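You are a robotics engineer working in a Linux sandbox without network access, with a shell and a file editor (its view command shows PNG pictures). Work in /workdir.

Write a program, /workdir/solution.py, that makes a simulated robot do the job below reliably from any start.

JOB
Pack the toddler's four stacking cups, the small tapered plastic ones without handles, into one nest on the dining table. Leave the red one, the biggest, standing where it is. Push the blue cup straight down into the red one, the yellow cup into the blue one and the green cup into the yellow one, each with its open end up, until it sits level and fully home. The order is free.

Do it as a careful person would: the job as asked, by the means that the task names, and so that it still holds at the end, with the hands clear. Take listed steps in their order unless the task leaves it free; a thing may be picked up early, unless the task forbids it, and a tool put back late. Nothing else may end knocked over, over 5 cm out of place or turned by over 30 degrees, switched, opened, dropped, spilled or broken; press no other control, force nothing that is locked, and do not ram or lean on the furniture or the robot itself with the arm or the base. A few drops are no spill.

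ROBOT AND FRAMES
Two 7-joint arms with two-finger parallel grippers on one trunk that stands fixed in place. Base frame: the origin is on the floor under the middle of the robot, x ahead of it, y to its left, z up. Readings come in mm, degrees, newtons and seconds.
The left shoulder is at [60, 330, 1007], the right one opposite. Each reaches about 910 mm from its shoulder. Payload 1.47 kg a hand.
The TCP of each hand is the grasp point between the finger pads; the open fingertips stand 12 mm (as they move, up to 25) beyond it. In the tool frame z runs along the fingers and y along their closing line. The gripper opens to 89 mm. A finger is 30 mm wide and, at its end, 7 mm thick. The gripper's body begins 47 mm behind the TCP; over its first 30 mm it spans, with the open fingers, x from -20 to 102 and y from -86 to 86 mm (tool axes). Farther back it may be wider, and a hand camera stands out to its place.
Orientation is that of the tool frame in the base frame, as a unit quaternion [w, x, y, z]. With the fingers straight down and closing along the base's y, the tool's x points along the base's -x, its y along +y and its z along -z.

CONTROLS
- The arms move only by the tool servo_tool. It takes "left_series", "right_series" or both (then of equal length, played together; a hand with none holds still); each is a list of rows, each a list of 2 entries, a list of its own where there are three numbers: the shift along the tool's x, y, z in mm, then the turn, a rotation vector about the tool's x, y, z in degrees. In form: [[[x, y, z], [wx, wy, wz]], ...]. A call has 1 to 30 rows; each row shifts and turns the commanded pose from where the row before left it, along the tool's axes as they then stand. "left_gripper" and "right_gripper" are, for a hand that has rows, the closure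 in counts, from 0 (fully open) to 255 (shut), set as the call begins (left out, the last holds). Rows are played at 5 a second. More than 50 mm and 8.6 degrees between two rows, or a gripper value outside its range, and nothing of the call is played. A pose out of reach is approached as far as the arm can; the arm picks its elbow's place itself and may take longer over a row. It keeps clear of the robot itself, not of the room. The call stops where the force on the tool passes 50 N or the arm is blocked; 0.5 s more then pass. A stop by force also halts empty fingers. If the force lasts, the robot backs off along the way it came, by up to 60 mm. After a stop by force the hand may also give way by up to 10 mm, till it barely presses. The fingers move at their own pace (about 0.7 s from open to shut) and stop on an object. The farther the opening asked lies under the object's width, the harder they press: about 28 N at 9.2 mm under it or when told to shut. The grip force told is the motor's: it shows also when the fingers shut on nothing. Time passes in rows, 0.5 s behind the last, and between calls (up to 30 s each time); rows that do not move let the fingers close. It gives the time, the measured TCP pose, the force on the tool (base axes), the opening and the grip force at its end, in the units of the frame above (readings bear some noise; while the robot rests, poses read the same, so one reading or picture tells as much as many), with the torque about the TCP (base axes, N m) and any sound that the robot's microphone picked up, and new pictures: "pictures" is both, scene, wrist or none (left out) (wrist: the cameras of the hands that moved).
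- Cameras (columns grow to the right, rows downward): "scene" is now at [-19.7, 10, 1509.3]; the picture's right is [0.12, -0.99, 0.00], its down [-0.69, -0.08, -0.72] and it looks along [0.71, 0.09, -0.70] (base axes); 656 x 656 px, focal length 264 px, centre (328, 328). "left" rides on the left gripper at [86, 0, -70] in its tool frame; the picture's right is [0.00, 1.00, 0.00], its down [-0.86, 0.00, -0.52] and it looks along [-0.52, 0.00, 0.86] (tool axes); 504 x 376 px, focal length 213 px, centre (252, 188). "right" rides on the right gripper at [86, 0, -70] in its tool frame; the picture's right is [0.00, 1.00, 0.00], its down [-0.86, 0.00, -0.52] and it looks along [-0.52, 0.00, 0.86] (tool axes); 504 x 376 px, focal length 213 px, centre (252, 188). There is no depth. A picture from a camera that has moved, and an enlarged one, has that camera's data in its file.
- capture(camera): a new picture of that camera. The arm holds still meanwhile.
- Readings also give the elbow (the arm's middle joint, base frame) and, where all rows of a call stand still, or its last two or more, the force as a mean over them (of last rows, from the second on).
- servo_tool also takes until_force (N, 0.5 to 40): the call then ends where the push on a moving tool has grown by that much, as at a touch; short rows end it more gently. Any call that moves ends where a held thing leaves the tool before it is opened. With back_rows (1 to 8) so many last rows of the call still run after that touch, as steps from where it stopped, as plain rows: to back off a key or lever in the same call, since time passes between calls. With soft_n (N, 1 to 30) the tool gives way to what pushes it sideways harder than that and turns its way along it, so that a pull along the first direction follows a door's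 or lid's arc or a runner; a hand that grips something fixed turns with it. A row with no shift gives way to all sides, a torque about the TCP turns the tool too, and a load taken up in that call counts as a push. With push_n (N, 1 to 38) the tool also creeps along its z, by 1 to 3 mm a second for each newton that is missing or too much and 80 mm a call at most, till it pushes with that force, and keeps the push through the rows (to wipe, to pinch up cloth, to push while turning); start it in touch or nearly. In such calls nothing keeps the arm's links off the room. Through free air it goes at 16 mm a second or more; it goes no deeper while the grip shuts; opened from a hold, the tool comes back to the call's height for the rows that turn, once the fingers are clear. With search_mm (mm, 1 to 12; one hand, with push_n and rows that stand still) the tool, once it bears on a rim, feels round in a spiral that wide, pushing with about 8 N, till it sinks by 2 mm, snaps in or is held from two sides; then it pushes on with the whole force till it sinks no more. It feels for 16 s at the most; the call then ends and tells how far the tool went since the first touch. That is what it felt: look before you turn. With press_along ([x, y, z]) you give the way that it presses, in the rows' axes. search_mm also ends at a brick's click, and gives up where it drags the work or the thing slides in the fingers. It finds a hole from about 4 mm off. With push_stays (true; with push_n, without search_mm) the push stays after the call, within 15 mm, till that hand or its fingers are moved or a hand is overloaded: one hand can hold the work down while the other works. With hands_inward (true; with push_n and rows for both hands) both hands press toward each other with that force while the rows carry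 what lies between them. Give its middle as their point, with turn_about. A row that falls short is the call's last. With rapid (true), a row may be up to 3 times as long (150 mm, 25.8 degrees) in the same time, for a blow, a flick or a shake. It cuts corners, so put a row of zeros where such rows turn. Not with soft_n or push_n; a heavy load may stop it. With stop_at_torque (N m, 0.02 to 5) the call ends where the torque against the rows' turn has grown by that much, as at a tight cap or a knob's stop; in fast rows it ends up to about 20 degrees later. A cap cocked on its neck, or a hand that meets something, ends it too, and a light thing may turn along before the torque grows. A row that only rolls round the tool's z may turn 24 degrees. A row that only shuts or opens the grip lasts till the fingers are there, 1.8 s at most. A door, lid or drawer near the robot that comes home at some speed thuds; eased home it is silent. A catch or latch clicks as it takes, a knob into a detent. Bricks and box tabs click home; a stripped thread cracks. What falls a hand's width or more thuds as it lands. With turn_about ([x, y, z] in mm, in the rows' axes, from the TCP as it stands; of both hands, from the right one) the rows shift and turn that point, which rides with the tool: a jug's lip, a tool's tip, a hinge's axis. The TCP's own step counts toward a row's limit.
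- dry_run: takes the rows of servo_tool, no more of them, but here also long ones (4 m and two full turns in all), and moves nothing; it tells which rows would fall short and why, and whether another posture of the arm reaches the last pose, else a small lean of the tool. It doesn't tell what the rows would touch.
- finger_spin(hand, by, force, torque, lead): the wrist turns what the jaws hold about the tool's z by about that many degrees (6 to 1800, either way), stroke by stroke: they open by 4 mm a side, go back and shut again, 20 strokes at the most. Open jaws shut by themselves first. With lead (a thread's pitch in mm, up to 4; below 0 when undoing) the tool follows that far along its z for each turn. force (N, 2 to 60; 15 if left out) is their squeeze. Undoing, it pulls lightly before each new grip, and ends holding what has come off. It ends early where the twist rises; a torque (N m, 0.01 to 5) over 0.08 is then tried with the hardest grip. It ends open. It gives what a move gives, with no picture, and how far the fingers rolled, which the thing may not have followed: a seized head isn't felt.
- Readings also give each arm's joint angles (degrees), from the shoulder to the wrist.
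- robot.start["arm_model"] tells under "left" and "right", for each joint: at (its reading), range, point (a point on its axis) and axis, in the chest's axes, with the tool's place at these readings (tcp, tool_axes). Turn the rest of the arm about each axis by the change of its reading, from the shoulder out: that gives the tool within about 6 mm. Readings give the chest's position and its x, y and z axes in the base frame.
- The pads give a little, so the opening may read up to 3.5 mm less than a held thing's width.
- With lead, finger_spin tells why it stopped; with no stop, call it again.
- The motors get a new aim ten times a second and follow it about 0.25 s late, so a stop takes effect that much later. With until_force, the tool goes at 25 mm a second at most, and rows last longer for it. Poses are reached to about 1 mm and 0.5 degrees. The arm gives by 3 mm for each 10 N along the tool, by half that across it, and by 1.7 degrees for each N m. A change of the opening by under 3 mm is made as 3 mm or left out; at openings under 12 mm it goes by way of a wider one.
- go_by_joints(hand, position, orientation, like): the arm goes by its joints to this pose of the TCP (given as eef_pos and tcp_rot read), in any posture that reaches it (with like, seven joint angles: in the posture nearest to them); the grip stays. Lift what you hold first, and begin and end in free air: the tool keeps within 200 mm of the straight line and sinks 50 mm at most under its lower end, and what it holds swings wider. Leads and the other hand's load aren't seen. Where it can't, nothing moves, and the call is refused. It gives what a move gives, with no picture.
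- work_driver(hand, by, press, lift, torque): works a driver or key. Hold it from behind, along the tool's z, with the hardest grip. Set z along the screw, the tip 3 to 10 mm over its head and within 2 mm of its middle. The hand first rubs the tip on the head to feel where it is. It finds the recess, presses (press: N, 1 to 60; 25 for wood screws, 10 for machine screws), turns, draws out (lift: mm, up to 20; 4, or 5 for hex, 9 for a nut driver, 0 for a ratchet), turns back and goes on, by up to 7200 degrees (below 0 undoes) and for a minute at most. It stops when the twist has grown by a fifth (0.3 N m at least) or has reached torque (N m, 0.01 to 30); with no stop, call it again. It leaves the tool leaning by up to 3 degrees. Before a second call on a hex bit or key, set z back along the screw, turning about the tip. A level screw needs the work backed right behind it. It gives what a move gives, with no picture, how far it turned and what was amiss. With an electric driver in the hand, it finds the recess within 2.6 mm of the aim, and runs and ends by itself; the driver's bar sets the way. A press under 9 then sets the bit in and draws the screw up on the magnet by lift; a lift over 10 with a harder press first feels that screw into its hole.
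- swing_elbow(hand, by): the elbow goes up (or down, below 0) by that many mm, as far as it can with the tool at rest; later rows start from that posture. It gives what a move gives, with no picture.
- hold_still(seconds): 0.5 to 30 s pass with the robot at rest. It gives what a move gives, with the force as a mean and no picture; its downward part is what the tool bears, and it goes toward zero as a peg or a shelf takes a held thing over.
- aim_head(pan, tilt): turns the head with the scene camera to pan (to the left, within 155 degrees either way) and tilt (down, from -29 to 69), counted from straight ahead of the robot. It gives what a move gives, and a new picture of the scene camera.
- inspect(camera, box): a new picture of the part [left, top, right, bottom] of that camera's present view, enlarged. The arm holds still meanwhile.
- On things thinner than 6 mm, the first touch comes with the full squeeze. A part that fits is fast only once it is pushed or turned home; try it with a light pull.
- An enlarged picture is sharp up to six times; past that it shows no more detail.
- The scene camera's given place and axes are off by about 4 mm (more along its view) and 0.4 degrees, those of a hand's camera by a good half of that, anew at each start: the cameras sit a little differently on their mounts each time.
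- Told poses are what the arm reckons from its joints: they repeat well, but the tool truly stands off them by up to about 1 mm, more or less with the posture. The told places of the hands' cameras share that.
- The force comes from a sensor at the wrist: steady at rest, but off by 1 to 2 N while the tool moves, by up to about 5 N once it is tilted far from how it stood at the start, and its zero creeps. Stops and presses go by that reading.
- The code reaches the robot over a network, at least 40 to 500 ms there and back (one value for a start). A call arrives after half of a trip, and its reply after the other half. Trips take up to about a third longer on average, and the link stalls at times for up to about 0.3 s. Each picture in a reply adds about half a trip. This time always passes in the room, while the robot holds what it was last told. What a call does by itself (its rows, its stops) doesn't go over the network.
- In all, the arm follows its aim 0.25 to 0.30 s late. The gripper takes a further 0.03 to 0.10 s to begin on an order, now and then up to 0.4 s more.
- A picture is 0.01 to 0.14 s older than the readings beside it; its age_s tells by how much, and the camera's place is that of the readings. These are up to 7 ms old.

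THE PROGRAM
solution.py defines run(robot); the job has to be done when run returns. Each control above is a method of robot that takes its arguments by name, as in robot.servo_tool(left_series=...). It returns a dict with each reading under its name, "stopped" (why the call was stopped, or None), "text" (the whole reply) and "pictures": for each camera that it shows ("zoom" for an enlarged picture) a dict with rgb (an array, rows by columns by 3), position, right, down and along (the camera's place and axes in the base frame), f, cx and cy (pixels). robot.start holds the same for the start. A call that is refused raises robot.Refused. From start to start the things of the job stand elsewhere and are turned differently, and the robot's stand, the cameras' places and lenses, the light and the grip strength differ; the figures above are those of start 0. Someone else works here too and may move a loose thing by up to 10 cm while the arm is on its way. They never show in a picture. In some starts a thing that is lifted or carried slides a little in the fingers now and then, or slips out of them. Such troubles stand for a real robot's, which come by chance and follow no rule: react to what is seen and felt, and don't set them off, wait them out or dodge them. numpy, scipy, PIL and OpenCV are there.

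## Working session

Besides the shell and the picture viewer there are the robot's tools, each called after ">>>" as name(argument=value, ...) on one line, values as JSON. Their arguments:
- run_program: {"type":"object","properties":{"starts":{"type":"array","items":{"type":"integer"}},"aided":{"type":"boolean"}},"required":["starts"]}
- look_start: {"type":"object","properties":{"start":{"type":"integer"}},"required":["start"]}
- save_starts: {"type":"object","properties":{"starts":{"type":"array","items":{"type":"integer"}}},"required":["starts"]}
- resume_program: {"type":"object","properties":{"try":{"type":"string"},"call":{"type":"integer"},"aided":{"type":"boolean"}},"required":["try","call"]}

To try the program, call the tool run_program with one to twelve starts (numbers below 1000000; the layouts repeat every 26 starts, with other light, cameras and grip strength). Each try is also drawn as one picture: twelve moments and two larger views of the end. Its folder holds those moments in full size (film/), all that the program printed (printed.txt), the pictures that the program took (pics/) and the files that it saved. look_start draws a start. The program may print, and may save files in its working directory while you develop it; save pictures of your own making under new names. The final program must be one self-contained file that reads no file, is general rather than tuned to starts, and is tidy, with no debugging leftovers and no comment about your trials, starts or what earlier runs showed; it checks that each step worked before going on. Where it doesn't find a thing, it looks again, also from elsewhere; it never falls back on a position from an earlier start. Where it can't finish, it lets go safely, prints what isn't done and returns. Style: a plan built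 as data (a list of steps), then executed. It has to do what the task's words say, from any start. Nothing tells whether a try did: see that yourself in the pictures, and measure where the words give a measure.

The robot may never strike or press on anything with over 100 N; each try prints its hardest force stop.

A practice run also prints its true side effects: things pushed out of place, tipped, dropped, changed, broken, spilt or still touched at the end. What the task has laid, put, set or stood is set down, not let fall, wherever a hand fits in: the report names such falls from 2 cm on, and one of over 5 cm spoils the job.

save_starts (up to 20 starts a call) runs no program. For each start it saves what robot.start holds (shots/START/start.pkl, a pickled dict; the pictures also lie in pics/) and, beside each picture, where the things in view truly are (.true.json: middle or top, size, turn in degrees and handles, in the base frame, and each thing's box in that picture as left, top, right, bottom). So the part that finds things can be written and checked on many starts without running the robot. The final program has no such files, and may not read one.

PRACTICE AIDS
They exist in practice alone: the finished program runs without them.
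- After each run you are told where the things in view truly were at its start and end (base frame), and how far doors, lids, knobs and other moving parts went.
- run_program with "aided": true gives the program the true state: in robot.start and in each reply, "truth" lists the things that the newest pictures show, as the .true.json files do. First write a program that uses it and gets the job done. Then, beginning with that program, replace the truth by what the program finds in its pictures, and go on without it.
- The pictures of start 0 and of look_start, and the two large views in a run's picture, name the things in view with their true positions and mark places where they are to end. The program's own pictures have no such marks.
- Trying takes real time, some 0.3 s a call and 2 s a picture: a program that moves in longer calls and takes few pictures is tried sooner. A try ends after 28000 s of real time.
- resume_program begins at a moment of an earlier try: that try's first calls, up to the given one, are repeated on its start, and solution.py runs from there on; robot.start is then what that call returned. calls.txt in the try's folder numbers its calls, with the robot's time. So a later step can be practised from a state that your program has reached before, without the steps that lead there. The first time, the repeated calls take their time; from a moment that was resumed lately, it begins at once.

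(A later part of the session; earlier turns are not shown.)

```bash
cd /workdir && cat src/c_cal.py src/d_arm.py
```

```text
# Straight edges of the open finger on the tool's +y side, as its camera sees them against
# what lies beyond; they run round the finger's tip, in the tool's axes.
FINGER_EDGES = [((15, 51.3, -4), (15, 51.3, 7)), ((14.1, 50.6, 11), (14.1, 48, 11)),
                ((9, 44.6, 10.5), (-11, 44.6, 10.5)), ((-15, 44.7, 5), (-15, 44.7, -20))]


def mount_error(picture, tcp, axes):
    """How far a hand camera sits from its told place (tool axes), judged by the open fingers.

    Gives None where the picture doesn't show their edges clearly.
    """
    marks, normals = [], []
    for side in (1, -1):
        for edge in FINGER_EDGES:
            line = tcp + (np.linspace(*edge, 8) * [1, side, 1]) @ axes.T
            du, dv = np.diff(project(picture, line[[0, -1]]), axis=0)[0]
            marks.append(line)
            normals.append(np.tile(side * np.array([-dv, du]) / np.hypot(du, dv), (8, 1)))
    marks, normals = np.vstack(marks), np.vstack(normals)
    light = cv2.GaussianBlur(picture["rgb"].max(2).astype(np.float32), (0, 0), 0.7)

    def seen(error):
        return project(picture, marks - (error @ axes.T)[..., None, :])

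    errors = np.mgrid[-10:10.1, -10:10.1, -10:10.1].reshape(3, -1).T
    pixels = seen(errors)
    rise = sample(light, pixels + 1.5 * normals) - sample(light, pixels - 1.5 * normals)
    error = errors[np.clip(np.nan_to_num(rise), -25, 25).sum(1).argmax()]
    for _ in range(2):
        pixels = seen(error)
        offsets, steepness = edge_offsets(-light, pixels, normals, 2)
        pixels += offsets[:, None] * normals
        clear = steepness > 4
        if clear.mean() < 0.7:
            return None
        fit = least_squares(lambda e: ((seen(e) - pixels) * normals).sum(1)[clear], error,
                            loss="cauchy", f_scale=0.5)
        error = fit.x
    return error if np.sum(np.abs(fit.fun) < 1) > 0.7 * len(marks) else None


# ---------------------------------------------------------------------------- the arms

SHOULDERS = {"left": np.array([60.0, 330.0, 1007.0]), "right": np.array([60.0, -330.0, 1007.0])}
PARKS = {"left": [330.0, 450.0, 1080.0], "right": [330.0, -450.0, 1080.0]}
USUAL_JOINTS = [-10.0, 5.0, 20.0, 120.0, -5.0, 45.0, 5.0]
OPEN = 88.7  # the gripper's widest opening
REACH = 646.0  # the farthest that a wrist gets from its shoulder
TRAVEL = TABLE + 130  # TCP height at which the fingers and a held cup clear the other cups
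STILL = [[0.0, 0.0, 0.0], [0.0, 0.0, 0.0]]


class Trouble(Exception):
    """Something didn't go as planned."""


class Astray(Trouble):
    """A cup isn't seen or felt to stand as it should."""


def distance(a, b):
    """The level distance between two points."""
    return float(np.hypot(a[0] - b[0], a[1] - b[1]))


def tool_axes(heading, tilt):
    """Fingers down, leaning by tilt toward the heading, and closing across the heading."""
    return Rotation.from_euler("ZYZ", [heading, 180 - tilt, 180], degrees=True).as_matrix()


def fingertip(opening, x=-15.0):
    """A point between the fingers' ends, in the tool frame; x = -15 is lowest as they lean."""
    return np.array([x, 0.0, np.sqrt(55 ** 2 - (opening / 2 - 8.9) ** 2) - 30])


def hand_points(opening):
    """Points on the outside of the fingers and the gripper's body, in the tool frame."""
    half, end = opening / 2, fingertip(opening)[2]
    sections = [(half + 7, end), (half + 10, end - 20), (half + 26, end - 40), (half + 42, -47)]
    fingers = [(x, side * y, z) for y, z in sections for x in (-17, 17) for side in (1, -1)]
    return np.array(fingers + [(-20, y, z) for y in range(-80, 81, 40) for z in (-47, -77)])


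def stretch(hand, tcp, axes):
    """How far from the shoulder this pose needs the wrist."""
    wrist = tcp - 247 * axes[:, 2] - SHOULDERS[hand]
    along = wrist @ axes[:, 2]
    return np.hypot(along, np.linalg.norm(wrist - along * axes[:, 2]) - 76)


def inward(hand, point):
    """The level direction from a point to the shoulder."""
    return (SHOULDERS[hand] - point) * [1, 1, 0] / distance(SHOULDERS[hand], point)


def within_reach(hand, tcp, axes):
    """This TCP position, drawn level toward the shoulder as far as the reach needs."""
    while stretch(hand, tcp, axes) > REACH - 3 and distance(tcp, SHOULDERS[hand]) > 500:
        tcp = tcp + inward(hand, tcp)
    return tcp


def bearing(hand, point):
    """The heading from the shoulder to a point."""
    return np.degrees(np.arctan2(point[1] - SHOULDERS[hand][1], point[0] - SHOULDERS[hand][0]))


class Arm:
    """One arm. It keeps track of its commanded pose (aim, axes) and checks every move."""

    def __init__(self, robot, hand):
        self.robot, self.hand = robot, hand
        self.mount_errors = []
        self.height_error, self.gauged_at = 0.0, None
        self.parked = False
        self.held = None
        self.read(robot.start)
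        self.aim, self.axes = self.tcp, self.told_axes

    def read(self, reply):
        self.tcp = np.array(reply[f"{self.hand}_eef_pos"], float)
        self.told_axes = Rotation.from_quat(np.roll(reply[f"{self.hand}_tcp_rot"], -1)).as_matrix()
        self.force = np.array(reply[f"{self.hand}_ft_force"], float)
        self.opening = reply[f"{self.hand}_grip_width"]
        self.squeeze = reply[f"{self.hand}_grasp_force"]
        self.reply = reply

    def rows_to(self, aim, axes, step):
        turn = Rotation.from_matrix(self.axes.T @ axes).as_rotvec()
        need = max(np.linalg.norm(aim - self.aim) / step, np.degrees(np.linalg.norm(turn)) / 8)
        count = int(np.clip(np.ceil(need), 1, 27))
        shift = self.axes.T @ (aim - self.aim) / count
        return [[Rotation.from_rotvec(-k * turn / count).apply(shift).tolist(),
                 np.degrees(turn / count).tolist()] for k in range(count)]

    def move(self, aim, axes=None, opening=None, step=45, rest=0, give=8, **options):
        """Go straight to a pose and rest there for some rows; True if a touch ended the move."""
        aim, axes = np.array(aim, float), self.axes if axes is None else axes
        if aim[2] + (axes @ fingertip(self.opening))[2] < TABLE - give:
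            raise Trouble(f"the {self.hand} hand would meet the table")
        if opening is not None:
            options[f"{self.hand}_gripper"] = int(np.clip(round((OPEN - opening) / 0.349), 0, 255))
        rows = self.rows_to(aim, axes, step) + [STILL] * rest
        self.parked = False
        self.read(self.robot.servo_tool(**{f"{self.hand}_series": rows}, **options))
        stopped, too_far = self.reply["stopped"], "out of reach" in self.reply["text"]
        if not stopped and not too_far and np.linalg.norm(self.tcp - aim) > give:
            self.read(self.robot.servo_tool(**{f"{self.hand}_series": [STILL] * 5}, **options))
            stopped = self.reply["stopped"]
        if stopped and "as much as was asked" in stopped:
            self.aim = self.tcp
            return True
        if stopped and "left the tool" in stopped and not self.held:
            self.aim, self.axes = self.tcp, self.told_axes
            return self.move(aim, axes, step=step, rest=rest, give=give, **options)
        if stopped or too_far or np.linalg.norm(self.tcp - aim) > give:
            self.aim, self.axes = self.tcp, self.told_axes
            raise Trouble(f"the {self.hand} arm didn't arrive: {stopped or 'it fell short'}")
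        self.aim, self.axes = aim, axes
        return False

    def reach(self, aim, axes=None, **options):
        """Like move, but only as far out as the arm gets."""
        axes = self.axes if axes is None else axes
        return self.move(within_reach(self.hand, np.array(aim, float), axes), axes, **options)

    def swing(self, aim, axes):
        """Go through free air to a pose, by the joints and into the arm's usual posture."""
        self.parked = False
        self.read(self.robot.go_by_joints(
            hand=self.hand, position=aim.tolist(), like=USUAL_JOINTS,
            orientation=np.roll(Rotation.from_matrix(axes).as_quat(), 1).tolist()))
        if self.reply["stopped"] or np.linalg.norm(self.tcp - aim) > 8:
            self.aim, self.axes = self.tcp, self.told_axes
            raise Trouble(f"the {self.hand} arm didn't arrive: {self.reply['stopped'] or 'it fell short'}")
        self.aim, self.axes = aim, axes

    def set_fingers(self, opening):
        self.move(self.aim, opening=opening, rest=3)

    def lower(self, height, gently=False):
        """Go straight down to a height or to a touch; True if it touched."""
        step, force = (2, 2) if gently else (10, 4)
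        return self.move([*self.aim[:2], height], step=step, until_force=force)

    def rise(self):
        if self.aim[2] < TRAVEL - 1:
            self.reach([*self.aim[:2], TRAVEL])

    def press(self, push):
        """From a touch, press straight down with this force and ease off again.

        The arm bends outward under the load, so its aim goes a little inward.
        """
        start = self.aim
        self.move(start + 2 * UP, rest=2)
        way = 0.28 * inward(self.hand, start) - UP
        try:
            if not self.move(start + (10 + 1.3 * push) * way, step=1.8, give=60, until_force=push):
                raise Trouble("the push didn't reach its force")
        finally:
            self.move(start + 4 * UP, step=5, give=60)

    def picture(self):
        """The picture of the last move, with the camera's place corrected."""
        picture = dict(self.reply["pictures"][self.hand])
        if self.opening > OPEN - 1 and self.squeeze < 3 and len(self.mount_errors) < 5:
            error = mount_error(picture, self.tcp, self.told_axes)
            self.mount_errors += [] if error is None else [error]
        if self.mount_errors:
            correction = self.told_axes @ np.median(self.mount_errors, 0)
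            picture["position"] = picture["position"] + correction
        return picture

    def park(self):
        """Go up and back beside the trunk, out of the head camera's view of the table."""
        if self.parked:
            return
        self.rise()
        aim, axes = np.array(PARKS[self.hand]), tool_axes(0, 20)
        if self.tcp[2] < TRAVEL + 60:
            self.move((self.aim + aim) / 2, give=80)
        self.swing(aim, axes)
        self.parked = True
```

```bash
cd /workdir && sed -n 1,350p src/e_job.py
```

```text
# ---------------------------------------------------------------------------- the job

FIELD = ((400, -400), (1050, 550))  # the part of the table where cups may stand
FRONT = 590.0  # no cup is taken nearer to the table's edge than this
SPOTS = np.mgrid[FRONT:801:15.0, -105:346:15.0].reshape(2, -1).T  # where cups may be taken
MIDDLE = np.array([635.0, 0.0])  # both hands work upright here
HEAD_VIEWS = [(5, 45), (20, 38), (-12, 52)]  # pan, tilt
LOOKOUTS = [("left", (660, 230, 980)), ("right", (660, -70, 980))]
VIEW_OFFSETS = [(-50, 0, -190), (25, 80, -155), (25, -80, -155)]  # from a fallen cup, in tool axes
ALOFT = TRAVEL + 45  # TCP height at which a fallen cup is turned
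CARRY = 17.0  # a cup is carried so far over the table
BERTH = 20.0  # and so far from the other cups
FLOOR = 4.0  # thickness of a cup's floor
FACET = 22.5  # the cups' facets repeat after this turn
TWISTS = [FACET / 2, -FACET / 4, -FACET / 2, FACET / 4]
SLACK = 1.2  # a cup is home when it is felt less than this over its seat
FLOOR_PUSH, RIM_PUSH = 25.0, 15.0

Stance = namedtuple("Stance", "hand tilt headings")


def rim_height(name):
    return TABLE + CUPS[name].height


class Job:
    """What is known about the cups, and the steps that pack them."""

    def __init__(self, robot):
        self.robot = robot
        self.arms = {hand: Arm(robot, hand) for hand in SHOULDERS}
        self.arm = self.arms["left"]
        self.nests = {name: [name] for name in CUPS}  # each standing cup, with those in it
        self.places = {}  # of the standing cups
        self.set_heading = {}  # the hand's heading when it last let go of a cup
        self.bites = {name: cup.bite for name, cup in CUPS.items()}  # deeper after a slip
        self.twists = dict.fromkeys(CUPS, 0)  # how often each cup has been turned in its seat
        self.in_doubt = False  # whether a cup may have fallen over
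        self.seats = {}  # for each cup that is home, how far its foot is over the outer one's

    # ---- finding

    def nest_of(self, name):
        return next(outer for outer, names in self.nests.items() if name in names)

    def sight(self, picture, outer, spread, least):
        """Note where the picture shows this nest, near its known place; False if it doesn't."""
        before = self.places[outer]
        place, quality = find_cup(picture, self.nests[outer], (before - spread, before + spread))
        if quality >= least:
            self.places[outer] = place
        return quality >= least

    def views(self):
        """Pictures of the table: from the head, then from each hand."""
        for pan, tilt in HEAD_VIEWS:
            whole = self.robot.aim_head(pan=pan, tilt=tilt)["pictures"]["scene"]
            corners = project(whole, [(x, y, TABLE + 25) for x in (450, 1050) for y in (-300, 480)])
            corners = np.clip(corners, 0, whole["rgb"].shape[1::-1])
            box = [int(edge) for edge in (*corners.min(0), *corners.max(0))]
            yield self.robot.inspect(camera="scene", box=box)["pictures"]["zoom"]
        for hand, lookout in LOOKOUTS:
            self.use(hand).move(lookout, tool_axes(0, 35), OPEN, rest=1, pictures="wrist")
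            yield self.arm.picture()

    def survey(self):
        """Find out afresh where the cups stand, and which stand in which."""
        for arm in self.arms.values():
            arm.park()
        known, places, nests = self.places, {}, {}
        views, missing = self.views(), list(CUPS)
        while missing:
            name = missing[0]
            regions = [(known[name] - 40, known[name] + 40), FIELD] if name in known else [FIELD]
            views, pictures = tee(views)
            finds = (find_nest(picture, missing, regions) for picture in pictures)
            found = next(filter(None, finds), None)
            if not found:
                raise Astray(f"no upright {name} cup is in sight")
            place, nests[name] = found
            agrees = name in known and distance(known[name], place) < 15
            places[name] = known[name] if agrees else place
            missing = [other for other in missing if other not in nests[name]]
            self.seats.pop(name, None)
        self.places, self.nests = places, nests

    def look(self, outer):
        """Find a nest in the hand's last picture, and its neighbours too; how far it moved."""
        picture, before = self.arm.picture(), self.places[outer]
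        for other, place in self.places.items():
            if other not in (outer, self.arm.held) and distance(place, before) < 150:
                self.sight(picture, other, 30, 0.7)
        least = 0.25 if self.arm.held else 0.6 if len(self.nests[outer]) == 1 else 0.35
        if not self.sight(picture, outer, 140, least):
            raise Astray(f"the {outer} cup isn't where it was")
        return distance(before, self.places[outer])

    def check_place(self, name, lift):
        """See in the hand's last picture that a cup is at its place, so high over the table."""
        place = self.places[name]
        seen, quality = fit_outline(self.arm.picture(), name, cup_shape(name) + lift * UP, place)
        if quality < 0.35 or distance(seen, place) > 5:
            raise Trouble(f"the {name} cup has shifted")

    # ---- reaching

    def use(self, hand):
        """Make this hand the working one, with the other out of the way."""
        if hand != self.arm.hand:
            self.arm.park()
            self.arm = self.arms[hand]
        return self.arm

    def crowding(self, tcp, axes, opening):
        """How far the hand comes inside a margin round the cups other than the one under it."""
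        points = tcp + hand_points(opening) @ axes.T
        return max([0.0] + [
            np.minimum(CUPS[name].rim + 10 - np.hypot(*(points[:, :2] - place).T),
                       rim_height(name) + 12 - points[:, 2]).max()
            for name, place in self.places.items()
            if name != self.arm.held and distance(place, tcp) > 30])

    def stance(self, sites, opening, tilts=range(10, 67, 2), swing=0):
        """The best hand and tilt, and a heading for each site (a TCP position); None if none."""
        choices = []
        for hand in SHOULDERS:
            for tilt in tilts:
                best = [self.heading(hand, tilt, np.array(site), opening, swing) for site in sites]
                if None not in best:
                    cost = tilt + sum(cost for cost, _ in best) + 12 * (hand != self.arm.hand)
                    choices.append((cost, Stance(hand, tilt, [heading for _, heading in best])))
        return min(choices)[1] if choices else None

    def heading(self, hand, tilt, site, opening, swing):
        """The cost and value of the best heading at a site; None if it is out of reach."""
        outward, choices = bearing(hand, site), []
        for aside in (0, 12, -12, 25, -25, 40, -40):
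            heading = outward + aside
            need = max(stretch(hand, np.array([*site[:2], z]), tool_axes(heading + turn, tilt))
                       for z in (site[2], TRAVEL) for turn in {-swing, swing})
            if need < REACH + 5:
                crowding = self.crowding(site, tool_axes(heading, tilt), opening)
                strain = max(0.0, need - REACH + 14)
                choices.append((2 * crowding + 5 * strain + 0.1 * abs(aside), heading))
            if not choices or crowding == 0:
                break
        if choices:
            cost, heading = min(choices)
            return cost + 0.02 * distance(site, SHOULDERS[hand]), heading
        return None

    def approach(self, outer, choose):
        """Hover over a nest, in the stance that choose() gives, till it is seen to stay put."""
        stance, chosen_for = None, None
        for _ in range(8):
            place = self.places[outer]
            if stance is None or distance(place, chosen_for) > 4:
                stance, chosen_for = choose(), place
                if stance is None:
                    raise Trouble(f"the {outer} cup is out of reach")
            arm, axes = self.use(stance.hand), tool_axes(stance.headings[0], stance.tilt)
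            arm.rise()
            arm.reach([*place, TRAVEL], axes, opening=OPEN, rest=2, pictures="wrist")
            if self.look(outer) < 3:
                return stance
        raise Trouble(f"the {outer} cup keeps moving")

    # ---- carrying

    def grip_pose(self, name, place, lift, axes):
        """Where the TCP is when it holds a cup by the rim, so high over this place on the table."""
        width = 2 * CUPS[name].rim
        pad, tip = axes @ (fingertip(width, -4.5) - [0, 0, 11.5]), axes @ fingertip(width - 3)
        return np.array([*(place - pad[:2]), rim_height(name) + lift - self.bites[name] - tip[2]])

    def holds(self):
        width = 2 * CUPS[self.arm.held].rim
        return self.arm.squeeze > 5 and width - 8 < self.arm.opening < width + 3

    def check_hold(self):
        if not self.holds():
            raise Trouble(f"the {self.arm.held} cup isn't in the fingers")

    def carry(self, place, lift, axes=None, **options):
        """Move the held cup straight to a place, with its foot so high over the table."""
        arm = self.arm
        axes = arm.axes if axes is None else axes
        arm.reach(self.grip_pose(arm.held, place, lift, axes), axes, step=20, **options)
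        self.check_hold()

    def reach_down(self, name, grip, opening):
        """Lower the TCP to a position, watching the cup there; False if the hand is stopped."""
        arm = self.arm
        arm.reach([*grip[:2], TRAVEL], opening=opening, rest=1)
        for height in (20, 0):
            if arm.reach(grip + height * UP, step=10, rest=1, until_force=3, pictures="wrist"):
                arm.rise()
                return False
            self.check_place(name, 0)
        return True

    def by_room(self, name, spots):
        """These spots, those first that are well clear of the other cups and near the middle."""
        others = np.array([place for other, place in self.places.items() if other != name])
        room = np.minimum(np.linalg.norm(spots[:, None] - others, axis=2).min(1), 150)
        return spots[np.argsort(0.15 * np.linalg.norm(spots - MIDDLE, axis=1) - room)]

    def stretched_to(self, name):
        """The stance that gets closest to a far cup."""
        hand = min(SHOULDERS, key=lambda hand: distance(SHOULDERS[hand], self.places[name]))
        return Stance(hand, 60, [bearing(hand, self.places[name])])

    def slide_clear(self, name):
        """Pinch the wall of a far or hemmed-in cup, and slide it toward the middle of the table."""
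        arm, place, shoulder = self.arm, self.places[name], SHOULDERS[self.arm.hand]
        farthest = max(distance(place, shoulder) - 40, 780)
        ends = [spot for spot in place + 60 * SPOKES
                if spot[0] >= min(FRONT, place[0]) and distance(spot, shoulder) < farthest]
        if not ends:
            raise Trouble(f"there is nowhere to slide the {name} cup to")
        end = self.by_room(name, np.array(ends))[0]
        sides = [place + way * (CUPS[name].rim - 2) * arm.axes[:2, 1] for way in (1, -1)]
        for side in sorted(sides, key=lambda side: distance(side, MIDDLE)):
            grip = [*side, rim_height(name) - 8] - arm.axes @ fingertip(26)
            if (distance(within_reach(arm.hand, grip, arm.axes), grip) < 20
                    and self.reach_down(name, grip, 26)):
                try:
                    arm.set_fingers(0)
                    arm.reach(arm.aim + [*(end - place), 0], step=5, until_force=8)
                finally:
                    arm.set_fingers(26)
                self.places[name] = end
                return
        raise Trouble(f"the fingers can't get at the {name} cup")

    def pick(self, name, goal):
        """Lift a cup by its rim, in a stance that also serves at the place goal() gives."""
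        width = 2 * CUPS[name].rim
        opening = min(width + 14, OPEN)

        def choose():
            sites = [(*self.places[name], rim_height(name)), (*goal(), rim_height(name) + 10)]
            return self.stance(sites, opening) or self.stretched_to(name)

        for _ in range(4):
            stance = self.approach(name, choose)
            grip = self.grip_pose(name, self.places[name], 0, self.arm.axes)
            if len(stance.headings) == 2 and self.reach_down(name, grip, opening):
                self.arm.held = name
                self.arm.set_fingers(width - 15)
                self.check_hold()
                self.carry(self.places[name], CARRY)
                return stance
            self.slide_clear(name)
        raise Trouble(f"the {name} cup can't be taken")

    def gets_to(self, place, lift, axes):
        """Whether the hand can hold its cup so high over a place."""
        arm = self.arm
        return stretch(arm.hand, self.grip_pose(arm.held, place, lift, axes), axes) < REACH - 3

    def route(self, ends, tilt):
        """The held cup's shortest way to one of the ends: a bend, the end, and if it is clear."""
        name, hand = self.arm.held, self.arm.hand
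        start = self.places[name]
        bends = [spot for spot in SPOTS
                 if self.gets_to(spot, CARRY, tool_axes(bearing(hand, spot), tilt))]
        ways = np.array([(start, bend, end) for end in ends for bend in (start, *bends)])
        points = np.linspace(ways[:, :-1], ways[:, 1:], 40)
        clear = np.ones(len(ways), bool)
        for other, place in self.places.items():
            if other != name:
                need = min(CUPS[name].rim + CUPS[other].rim + BERTH, distance(place, start) - 1)
                clear &= np.linalg.norm(points - place, axis=3).min((0, 2)) > need
        length = np.linalg.norm(np.diff(ways, axis=1), axis=2).sum(1)
        best = np.lexsort([length.round(), ~clear])[0]
        return ways[best, 1], ways[best, 2], clear[best]

    def convey(self, ends, stance):
        """Carry the held cup to one of these places: low round the others, or else over them."""
        name, arm = self.arm.held, self.arm
        bend, end, clear = self.route(ends, stance.tilt)
        lift = CARRY if clear else CUPS["red"].height + BERTH
        if not clear:
            self.carry(self.places[name], lift)
        elif distance(bend, self.places[name]) > 0:
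            self.carry(bend, lift, tool_axes(bearing(arm.hand, bend), stance.tilt))
        self.carry(end, lift, tool_axes(stance.headings[1], stance.tilt), rest=2, pictures="wrist")
        self.places[name] = end
        self.check_place(name, lift)

    def let_go(self, opening=None):
        name, self.arm.held = self.arm.held, None
        self.arm.move(self.arm.aim + 0.5 * UP, opening=opening or 2 * CUPS[name].rim + 6.7, rest=3)

    def set_down(self, opening=None):
        """Stand the held cup on the table, at the last bare place that it was over."""
        name, arm = self.arm.held, self.arm
        grip = self.grip_pose(name, self.places[name], 0, arm.axes)
        if distance(grip, arm.aim) > 10:
            arm.rise()
            arm.move([*grip[:2], TRAVEL], step=20)
        if not arm.lower(grip[2] + 8):
            arm.lower(grip[2] - 6, gently=True)
        self.let_go(opening)
        arm.rise()

    def serves(self, name, place):
        """Whether a hand can reach down into a cup at this place, and carry the others there."""
        here = (*place, rim_height(name))
        return self.floor_stance(place, 10) and all(
            self.stance([here, (*there, rim_height(name))], OPEN, range(10, 63, 4))
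            for other, there in self.places.items() if other != name)

    def bring_near(self, name):
        """Move a cup to where it can be filled and pressed, unless it stands at such a place."""
        if name not in self.nests or self.serves(name, self.places[name]):
            return
        spots = self.by_room(name, SPOTS)[:30]
        spot = next((spot for spot in spots if self.serves(name, spot)), spots[0])
        if distance(spot, self.places[name]) < 30:
            return
        self.convey([spot], self.pick(name, lambda: spot))
        self.set_down()

    def places_beside(self, nest, stance):
        """Places for the held cup, over the table, from where its hand's camera sees this nest."""
        heading, gap = stance.headings[1], CUPS[self.arm.held].rim + CUPS[nest].rim + BERTH + 4
        sides = np.radians(heading + np.arange(80, 281, 10))
        ring = self.places[nest] + gap * np.column_stack([np.cos(sides), np.sin(sides)])
        axes = tool_axes(heading, stance.tilt)
        places = [place for place in ring
                  if self.gets_to(place, 0, axes) and self.gets_to(place, 80, axes)]
        if not places:
            raise Trouble(f"the {nest} cup is out of reach")
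        least = min(FRONT, max(place[0] for place in places))
        return [place for place in places if place[0] >= least]

    def match_facets(self, nest, stance):
        """Turn the held cup, inside a nest, till its facets match the outer cup's; the heading.

        It is let down lightly at several turns, and fits half a facet from where it rides highest.
        """
        arm, place = self.arm, self.places[nest]
        lift = CUPS[arm.held].seat + RIDE + 4
        turns, heights = FACET * (np.arange(6) - 2.5) / 6, []
        if arm.lower(self.grip_pose(arm.held, place, lift + 4, arm.axes)[2]):
            raise Trouble(f"the {arm.held} cup didn't go into the {nest} one")
```

```bash
cd /workdir && sed -n 350,680p src/e_job.py
```

```text
            raise Trouble(f"the {arm.held} cup didn't go into the {nest} one")
        for turn in turns:
            self.carry(place, lift, tool_axes(stance.headings[1] + turn, stance.tilt))
            free = arm.aim
            if not arm.move(free - 14 * UP, step=1, until_force=1.3):
                raise Trouble(f"the {nest} cup wasn't there to take the {arm.held} one")
            heights.append(arm.tcp[2])
            arm.move(free, step=10)
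        phase = np.angle(np.dot(heights, np.exp(2j * np.pi * turns / FACET)))
        highest = phase / (2 * np.pi) * FACET
        heading = stance.headings[1] + highest % FACET - FACET / 2
        self.carry(place, lift, tool_axes(heading, stance.tilt))
        return heading

    def put_into(self, name, outer):
        """Lower a cup into the next bigger one till the fingers meet the nest's rim."""
        if name not in self.nests:
            return
        nest = self.nest_of(outer)
        stance = self.pick(name, lambda: self.places[nest])
        self.convey(self.places_beside(nest, stance), stance)
        arm = self.arm
        if self.look(nest) > 4:
            arm.move(arm.aim, rest=3, pictures="wrist")
            if self.look(nest) > 3:
                raise Trouble(f"the {nest} cup is moving")
        for place, over in ((name, BERTH), (nest, BERTH), (nest, 8)):
            self.carry(self.places[place], CUPS[nest].height + over)
        if distance(arm.aim, self.grip_pose(name, self.places[nest], 0, arm.axes)) > 3:
            raise Trouble(f"the {nest} cup is out of reach")
        heading = self.match_facets(nest, stance) if outer == "red" else stance.headings[1]
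        on_rim = rim_height(nest) - (arm.axes @ fingertip(arm.opening))[2]
        if arm.lower(on_rim + 5):
            raise Trouble(f"the {name} cup didn't go into the {outer} one")
        self.check_hold()
        if not arm.lower(on_rim - 5, gently=True):
            raise Trouble(f"the {outer} cup wasn't there to take the {name} one")
        self.let_go()
        self.nests[nest] += self.nests.pop(name)
        del self.places[name]
        self.set_heading[name] = heading
        arm.rise()

    # ---- seating

    def floor_stance(self, place, most_tilt):
        return self.stance([(*place, TABLE + 30)], 0, range(0, most_tilt + 1, 2))

    def shut_tips_at(self, point):
        """The TCP position at which the shut fingers stand on this point."""
        axes = self.arm.axes
        tcp = point - axes @ fingertip(0, -17 * abs(axes[2, 0]))
        return np.array([*tcp[:2], point[2] + self.arm.height_error - (axes @ fingertip(0))[2]])

    def feel(self, point, spread):
        """Rest the shut fingertips on what is up to spread over this point; how far over it is."""
        arm, tcp = self.arm, self.shut_tips_at(point)
        top = tcp[2] + spread + 3
        if arm.aim[2] > top + 3:
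            arm.move([*tcp[:2], arm.aim[2]], opening=0, rest=3)
            if arm.lower(top):
                raise Astray("the fingers met something too soon")
        if not arm.lower(tcp[2] - 4, gently=True):
            raise Trouble("the fingers felt nothing")
        return arm.tcp[2] - tcp[2]

    def gauge(self, nest):
        """Touch the bare table near a nest, to know exactly how high the fingertips are there."""
        arm, place = self.arm, self.places[nest]
        if arm.gauged_at is not None and distance(arm.gauged_at, place) < 50:
            return
        for spot in sorted(SPOTS, key=lambda spot: distance(spot, place)):
            point = np.array([*spot, TABLE])
            tcp = self.shut_tips_at(point)
            if (all(distance(spot, other) > 75 for other in self.places.values())
                    and not self.crowding(tcp, arm.axes, 0)
                    and stretch(arm.hand, tcp, arm.axes) < REACH - 10):
                arm.height_error += self.feel(point, 2)
                arm.gauged_at = place
                arm.rise()
                return

    def push_points(self, name):
        """Hover over a nested cup; where to push it, at their height if it stood on the table.

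        That is its floor, or both sides of its rim if it is filled or in the red cup, which
        may stand too far off to reach down into.
        """
        nest, cup = self.nest_of(name), CUPS[name]
        if name == self.nests[nest][-1] and nest != "red":
            self.approach(nest, lambda: self.floor_stance(self.places[nest], 20))
            return [np.array([*self.places[nest], TABLE + FLOOR])], FLOOR_PUSH
        self.approach(nest, lambda: self.stance([(*self.places[nest], rim_height(name) + 20)], 0))
        middle, side = np.array([*self.places[nest], rim_height(name) - 1]), self.arm.axes[:, 1]
        return [middle + way * (cup.rim - 4.5) * side for way in (1, -1)], RIM_PUSH

    def twist(self, name, proud, turn):
        """Take what sticks out of the nest, lift it free, turn it and let it slide back.

        The outer cup may cling to it, so it first hangs just over the table till that has let
        go. Gives False if nothing sticks out.
        """
        nest = self.nest_of(name)
        outer, widest = ("red", "blue") if name == "blue" else ("blue", "yellow")
        stance = self.approach(nest, lambda: self.stance(
            [(*self.places[nest], rim_height(nest) + 12)], OPEN, range(20, 67, 2), swing=17))
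        arm, middle = self.arm, stance.headings[0] - turn / 2
        heading = middle + (self.set_heading.get(name, 0) - middle + FACET / 2) % FACET - FACET / 2
        level = rim_height(outer) + self.seats.get(outer, 0.0) + arm.height_error + 0.3
        width, wide = 2 * CUPS[name].rim, 2 * CUPS[widest].rim + 6.7
        before, after = tool_axes(heading, stance.tilt), tool_axes(heading + turn, stance.tilt)
        grip, release = ([*self.places[nest], level] - axes @ fingertip(width - 3)
                         for axes in (before, after))
        arm.reach([*grip[:2], TRAVEL], before, opening=wide, rest=1)
        sticks_out = (arm.reach(grip + 8 * UP, step=10, until_force=3)
                      or arm.lower(grip[2], gently=True))
        if not sticks_out:
            try:
                arm.set_fingers(width - 9)
                sticks_out = arm.squeeze > 5
                if sticks_out:
                    lift = max(13 - proud, 5) * UP
                    arm.move(grip + 4 * UP)
                    self.robot.hold_still(seconds=min(12 + 4 * self.twists[name], 30))
                    arm.move(grip + lift)
                    arm.move(release + lift, after)
                    self.set_heading[name] = heading + turn
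            finally:
                arm.set_fingers(wide)
        arm.rise()
        return sticks_out

    def press_down(self, name, seat):
        """Press a cup while that gets it deeper, unless it rides high; its height over its seat."""
        points, push = self.push_points(name)
        self.gauge(self.nest_of(name))
        before, proud = np.inf, RIDE
        while SLACK / 2 < proud < before - 0.3:
            felt = []
            for point in points:
                height = self.feel(point + seat * UP, RIDE)
                if height > RIDE / 2:
                    self.arm.rise()
                    return height
                self.arm.press(push)
                felt.append(self.feel(point + seat * UP, RIDE))
                self.arm.rise()
            before, proud = proud, max(felt)
        return proud

    def push_home(self, name):
        """Press a cup home; while it rides on the outer one's facets, turn it and press again.

        A small excess that stays the same however the cup is turned is the feeling's error.
        """
        names = self.nests[self.nest_of(name)]
        under = names[1:names.index(name)]
        if name in self.seats or not set(under) <= set(self.seats):
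            return
        seat, sunk = sum(self.seats[other] for other in under) + CUPS[name].seat, False
        for turn in [*TWISTS, None]:
            proud = self.press_down(name, seat)
            if proud < (RIDE / 2 if sunk else SLACK + 0.15 * min(self.twists[name], 8)):
                self.seats[name] = CUPS[name].seat + proud
                return
            if turn:
                sunk = not self.twist(name, proud, turn)
                self.twists[name] += 1
        raise Trouble(f"the {name} cup won't go home")

    # ---- mending

    def close_views(self, point):
        """Pictures of a point from three sides."""
        arm = self.use(min(SHOULDERS, key=lambda hand: distance(SHOULDERS[hand], point)))
        axes, pictures = tool_axes(bearing(arm.hand, point), 30), []
        for offset in VIEW_OFFSETS:
            arm.reach(point + axes @ offset, axes, opening=OPEN, rest=2, pictures="wrist")
            pictures.append(arm.picture())
        return pictures

    def examine(self):
        """The poses of the cups that aren't in another one, biggest first."""
        for arm in self.arms.values():
            arm.park()
        overview = next(self.views())
        poses = {"red": Pose(np.array([*self.places["red"], TABLE + CUPS["red"].height / 2]), np.eye(3))}
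        middles, aimed_at, pictures = [poses["red"].middle], None, []
        for name in list(CUPS)[1:]:
            point = spot_colour(overview, name, self.places[self.nest_of(name)])
            if point is None or distance(point, MIDDLE) > 500:
                continue
            if aimed_at is None or distance(aimed_at, point) > 60:
                aimed_at, pictures = point, self.close_views(point)
            pose = fit_pose(pictures, name, point)
            if pose:
                if np.linalg.norm(middles - pose.middle, axis=1).min() > 18:
                    poses[name] = pose
                middles.append(pose.middle)
        return poses

    def best_grasp(self, name, pose):
        """How to take a cup by its rim in any pose: hand, TCP, axes, and the tilt to end with."""
        cup, choices = CUPS[name], []
        target = pose.middle + (cup.height / 2 - 5) * pose.frame[:, 2]
        pad = fingertip(2 * cup.rim, 0) - [0, 0, 11.5]
        outside = np.vstack([hand_points(OPEN), hand_points(2 * cup.foot)])
        for hand, side, tilt in product(SHOULDERS, range(0, 360, 10), range(-180, 180, 10)):
            axes = pose.frame @ tool_axes(side, tilt)
            tcp = target - axes @ pad
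            raised = max(TABLE + 5 - tcp[2] - (outside @ axes[2]).min(), 0)
            tcp, righted = tcp + raised * UP, np.clip(tilt, -10, 60)
            backward = np.cross(UP, axes[:, 1]) @ inward(hand, tcp)
            x_rise, y_rise, z_rise = axes[2]
            if (x_rise > -0.3 and abs(y_rise) < 0.6 and z_rise < -0.45 and backward < 0.4
                    and stretch(hand, tcp, axes) < REACH - 12):
                cost = (abs(tilt - righted) + 2 * self.crowding(tcp, axes, OPEN) + raised
                        + 30 * abs(y_rise) + 20 * z_rise + 15 * backward)
                choices.append((cost, hand, tcp, axes, righted))
        if not choices:
            raise Trouble(f"the fallen {name} cup is out of reach")
        print("grasp", name, *[np.round(v, 2).tolist() for v in min(choices, key=lambda choice: choice[0])[2:]])
        return min(choices, key=lambda choice: choice[0])[1:]

    def stand_up(self, name, pose):
        """Take a fallen cup, turn its mouth up as far as the wrist goes, and set it down clear.

        If the fingers close on a bigger cup that it sticks in, that one is taken along.
        """
        hand, tcp, axes, tilt = self.best_grasp(name, pose)
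        arm, across = self.use(hand), axes[:, 1]
        above = within_reach(hand, tcp + (UP - across[2] * across) * 140, axes)
        arm.swing(above, axes)
        arm.set_fingers(OPEN)
        if arm.move(tcp, step=10, until_force=3):
            arm.move(above)
            raise Trouble(f"the fingers can't get at the fallen {name} cup")
        arm.set_fingers(2 * CUPS[name].foot - 12)
        arm.held = min(list(CUPS)[1:], key=lambda cup: abs(2 * CUPS[cup].rim - 3 - arm.opening))
        self.check_hold()
        outward = 25 * pose.frame[:, 2]
        arm.reach(tcp + [*outward[:2], max(outward[2], 4)], step=10)
        arm.reach([*arm.aim[:2], ALOFT], step=20)
        for spot in self.by_room(arm.held, SPOTS):
            axes = tool_axes(bearing(hand, spot), tilt)
            if all(self.gets_to(spot, lift, axes) for lift in (0, ALOFT - TABLE)):
                arm.swing(np.array([*self.grip_pose(arm.held, spot, 0, axes)[:2], ALOFT]), axes)
                self.places[arm.held] = spot
                break
        self.check_hold()
        self.set_down(OPEN)

    def right_cups(self):
        """If in doubt, look closely at the cups, and stand up any that don't stand on the table."""
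        doubt, self.in_doubt = self.in_doubt, False
        if not (doubt and self.places):
            return
        for _ in range(8):
            poses = self.examine()
            fallen = [name for name, pose in poses.items() if pose.frame[2, 2] < 0.9
                      or pose.middle[2] > TABLE + CUPS[name].height / 2 + 15]
            if not fallen:
                return
            self.places = {name: self.places[self.nest_of(name)] for name in CUPS}
            self.places.update({name: pose.middle[:2] for name, pose in poses.items()})
            self.nests, self.seats = {name: [name] for name in CUPS}, {}
            self.stand_up(fallen[-1], poses[fallen[-1]])
        raise Trouble("a fallen cup won't stand up")

    def undone(self):
        return [f"the {name} cup isn't pressed home"
                for name in list(CUPS)[1:] if name not in self.seats]

    def recover(self):
        """Set down what the hand still holds, and raise the hand."""
        arm = self.arm
        for _ in range(3):
            try:
                if arm.held and self.holds():
                    self.set_down()
                elif arm.held:
                    self.bites[arm.held] = min(self.bites[arm.held] + 1.5, 16)
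                    for name in self.nests[arm.held]:
                        self.seats.pop(name, None)
                    self.let_go()
                arm.rise()
                return
            except (Trouble, self.robot.Refused) as trouble:
                print(f"Trouble: {trouble}.")


Step = namedtuple("Step", "action cups")
PLAN = [
    Step(Job.right_cups, ()),
    Step(Job.survey, ()),
    Step(Job.bring_near, ("blue",)),
    Step(Job.put_into, ("yellow", "blue")),
    Step(Job.push_home, ("yellow",)),
    Step(Job.put_into, ("green", "yellow")),
    Step(Job.push_home, ("green",)),
    Step(Job.put_into, ("blue", "red")),
    Step(Job.push_home, ("blue",)),
    Step(Job.survey, ()),
]
ROUNDS = 16  # after a trouble the plan is gone through again; each step skips what is done


def run(robot):
    job, last = Job(robot), None
    for _ in range(ROUNDS):
        try:
            for step in PLAN:
                step.action(job, *step.cups)
            if not job.undone():
                print("The four cups are nested and pressed home.")
                return
        except (Trouble, robot.Refused) as trouble:
            print(f"Trouble: {trouble}.")
            job.in_doubt = isinstance(trouble, Astray) or str(trouble) == last
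            last = str(trouble)
            job.recover()
    print(f"Not done: {', '.join(job.undone()) or 'the finished nest could not be checked'}.")
```

```bash
cd /workdir && cat dev/build.sh dev/debug.py dev/inject.py dev/seed.py dev/lg.sh dev/lm.sh dev/sum.py dev/load.py dev/ed.py; ls; ls tries 2>/dev/null | tail -20
```

```text
cd /workdir; cat src/*.py > solution.py; if [ "$1" != final ]; then cat dev/debug.py >> solution.py; fi; python3 -m py_compile solution.py


# ======== DEBUG WRAPPER
import sys as _sys, traceback as _tb, time as _time
import pickle as _pk
_LAST={}; _SEEN=[]
_LOG=open('log.txt','w'); _print=print
def print(*a):
    _print(*a,file=_LOG,flush=True)
    if str(a[0]).startswith(('Trouble','Not','The ','END')): _print(*a)
class _Proxy:
    def __init__(s, r): s._r=r; s.start=r.start; s.Refused=r.Refused; s.n=0
    def __getattr__(s, k):
        f=getattr(s._r,k)
        def call(**a):
            s.n+=1
            st=[x.name for x in _tb.extract_stack()[:-1] if x.name not in('<module>','run','_run_code','_run_module_as_main','move','_run','call','<lambda>','main','<listcomp>')]
            rep=f(**a)
            h=a.get('hand') or ('left' if 'left_series' in a else 'right' if 'right_series' in a else None)
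            o=f"{s.n} {k[:5]} {'.'.join(st[-4:])}"
            if h:
                o+=f" {h[0]} t{rep['time_s']} {rep[h+'_eef_pos']} F{rep[h+'_ft_force']} w{rep[h+'_grip_width']} g{rep[h+'_grasp_force']}"
                if k=='go_by_joints': o+=f" J{rep[h+'_joint angles']}"
                if rep['stopped']: o+=' TOUCH' if 'as much as was asked' in rep['stopped'] else ' STOP '+rep['stopped']
                ex=[x for x in rep['text'].split('\n') if x.strip() and not x.startswith(('left_','right_','time_s','chest','head','right joints allow','left joints allow')) and 'as much as was asked' not in x]
                if ex: o+=' '+str(ex)[:400]
            print(o)
            if rep.get('truth'):
                _LAST['truth']=rep['truth']
                T={{92:'red',82:'blue',72:'yellow',62:'green'}.get(int(round(max(t['size'])))):t for t in rep['truth'] if t['name']=='stacking cup'}
                print('     TRUE',' '.join(f"{str(n)[0]}{[round(v) for v in t['centre']]}y{int(t['yaw'])}"+(f"T{t['tilt']}" if t['tilt'] else '') for n,t in T.items()))
            return rep
        return call
_run=run
_find=find_cup
def find_cup(picture,names,region):
    p,q=_find(picture,names,region); _SEEN.append((picture,list(names),region,_LAST.get('truth'),p,q)); print('     see',names,None if p is None else p.round(1),round(q,2)); return p,q
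_stance=Job.stance
def run(robot):
    try: _run(_Proxy(robot))
    finally: _pk.dump(_SEEN,open('seen.pkl','wb'))
    print('END'+'')
_POSES=[]
_fp=fit_pose
def fit_pose(pictures,name,point):
    p=_fp(pictures,name,point); _POSES.append((pictures,name,point,_LAST.get('truth'))); _pk.dump(_POSES,open('poses.pkl','wb')); return p

# ======== DROP INJECTION
_INJ={}
_carry=Job.carry
def _inj_carry(self,place,lift,axes=None,**o):
    name=self.arm.held
    if name in _INJ and lift>60 and distance(self.arm.aim,self.grip_pose(name,place,lift,self.arm.axes))>60 and any(distance(place,p)<1 for n,p in self.places.items() if n!=name):
        f=_INJ.pop(name); a=self.places[name]
        _carry(self,a+f*(place-a),lift)
        print('Not: inject drop',name,round(f,2),'left',round((1-f)*distance(a,place)))
        arm=self.arm
        arm.reach(arm.aim+[*((place-a)*0.08),0],opening=OPEN,step=5,rest=3)
        self.check_hold()
    return _carry(self,place,lift,axes,**o)
Job.carry=_inj_carry
_run2=run
def run(robot):
    rng=np.random.default_rng(int(robot.start['pictures']['scene']['rgb'].astype(np.int64).sum()))
    _INJ[['yellow','green'][rng.integers(2)]]=rng.uniform(0.35,0.8)
    _INJ['blue']=rng.uniform(0.3,0.72)
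    _run2(robot)

# ======== SEED (resume)
_init=Job.__init__
def _seed(self,robot):
    _init(self,robot)
    r=robot.aim_head(pan=5,tilt=45)
    T={{92:'red',82:'blue',72:'yellow',62:'green'}.get(int(round(max(t['size'])))):t for t in r['truth'] if t['name']=='stacking cup'}
    self.places={n:np.array(T[n]['centre'][:2] if n in T else (700.,0.))+(0 if n=='red' else 20) for n in CUPS}
    self.in_doubt=True
Job.__init__=_seed
PLAN=PLAN[:2]
ROUNDS=3
Job.undone=lambda s:[]
#!/bin/sh
# lg.sh run from to : compact log
python3 - "$@" <<'PY'
import sys,re
run,a,b=sys.argv[1],int(sys.argv[2]),int(sys.argv[3])
n=0;last=None;out=[]
for l in open(f'/workdir/runs/{run}/log.txt'):
    l=l.rstrip()
    m=re.match(r'(\d+) ',l)
    if m: n=int(m.group(1))
    if not a<=n<=b: continue
    if 'TRUE' in l:
        items=re.findall(r'\w\[[^\]]*\]y-?\d+(?:T[\d.]+)?',l)
        ch=[i for i in items if last is None or i not in last]; last=items
        if ch: out[-1]+='  | '+' '.join(ch).replace(', ',',')
    elif m: out.append(l.replace('servo ','').replace(', ',',')[:135])
    else: out[-1]+='  '+l.strip().replace("'",'')
print('\n'.join(out))
PY
#!/bin/sh
# mend log: only the interesting lines
sh /workdir/dev/lg.sh $1 ${2:-1} ${3:-9999} | grep -E "pose |grasp |stand_up|Trouble|Not|STOP" | grep -v -E "park|set_down.rise" | sed -E 's/right_cups\.//; s/examine.close_views.reach (.) t[0-9.]+ \[[^]]*\] F\[[^]]*\] w[0-9.]+ g[0-9.]+/view \1/' | cut -c1-300
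import sys,re,glob
for d in sorted(glob.glob(f'/workdir/runs/{sys.argv[1]}_start*'),key=lambda x:int(x.split('start')[1])):
    L=open(d+'/log.txt').read().split('\n')
    ev=[];n=0
    for l in L:
        m=re.match(r'(\d+) ',l)
        if m: n=int(m.group(1))
        if l.startswith(("seat","pressed","turn","gauge","match","held")): ev.append(l.replace('seat ','').replace('pressed ','P').replace('yellow ','y').replace('green ','g').replace('blue ','b').replace("turn ","t").replace("gauge ","G"))
        if l.startswith(('Trouble','Not','Note')): ev.append(f'[{n} {l[:70]}]')
        if 'STOP' in l: ev.append(f'<{n} STOP>')
    T=[l for l in L if 'TRUE' in l]
    tl=[(k) for l in T for k in re.findall(r'(\w)\[[^\]]*\]y-?\d+T([\d.]+)',l)]
    mx={}
    for c,t in tl: mx[c]=max(mx.get(c,0),float(t))
    print(d.split('/')[-1],n,' '.join(ev),'| maxtilt',mx,'|',T[-1].strip()[5:].replace(', ',',') if T else '')
src=''.join(open(f'/workdir/src/{f}.py').read() for f in('a_head','b_see','c_cal','d_arm','e_job'))
exec(src)
def sub(path, a, b, n=1):
    s=open(path).read()
    assert s.count(a)==n,(path,a,s.count(a))
    open(path,'w').write(s.replace(a,b))
def cut(path,a,b,new):
    s=open(path).read()
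    i=s.index(a); j=s.index(b,i)
    open(path,'w').write(s[:i]+new+s[j:])
H='src/a_head.py'; B='src/b_see.py'; J='src/e_job.py'; A='src/d_arm.py'
__pycache__
dev
old
pics
runs
shots
solution.py
src
start0
```

```bash
cd /workdir && cp old/solution_064.py solution.py && ls runs | tail -12 && cat runs/074_start149/printed.txt | head -60 && sh dev/lg.sh 074_start149 1 9999 | wc -l
```

```text
070_start134
071_start132
072_start133
073_start14
074_start143
074_start144
074_start145
074_start146
074_start147
074_start148
074_start149
074_start150
Not: inject drop green 0.56 left 42
Trouble: the green cup isn't in the fingers.
Trouble: the green cup isn't where it was.
Trouble: the blue cup can't be taken.
Trouble: the fingers can't get at the blue cup.
Trouble: the blue cup can't be taken.
Trouble: the blue cup can't be taken.
Trouble: the blue cup can't be taken.
Trouble: the blue cup can't be taken.
Trouble: the blue cup can't be taken.
Trouble: the fingers can't get at the blue cup.
Trouble: the blue cup can't be taken.
Trouble: the blue cup can't be taken.
Trouble: the fingers can't get at the blue cup.
Trouble: the blue cup can't be taken.
Trouble: the blue cup can't be taken.
Trouble: the fingers can't get at the blue cup.
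Not done: the blue cup isn't pressed home.
END
808
```

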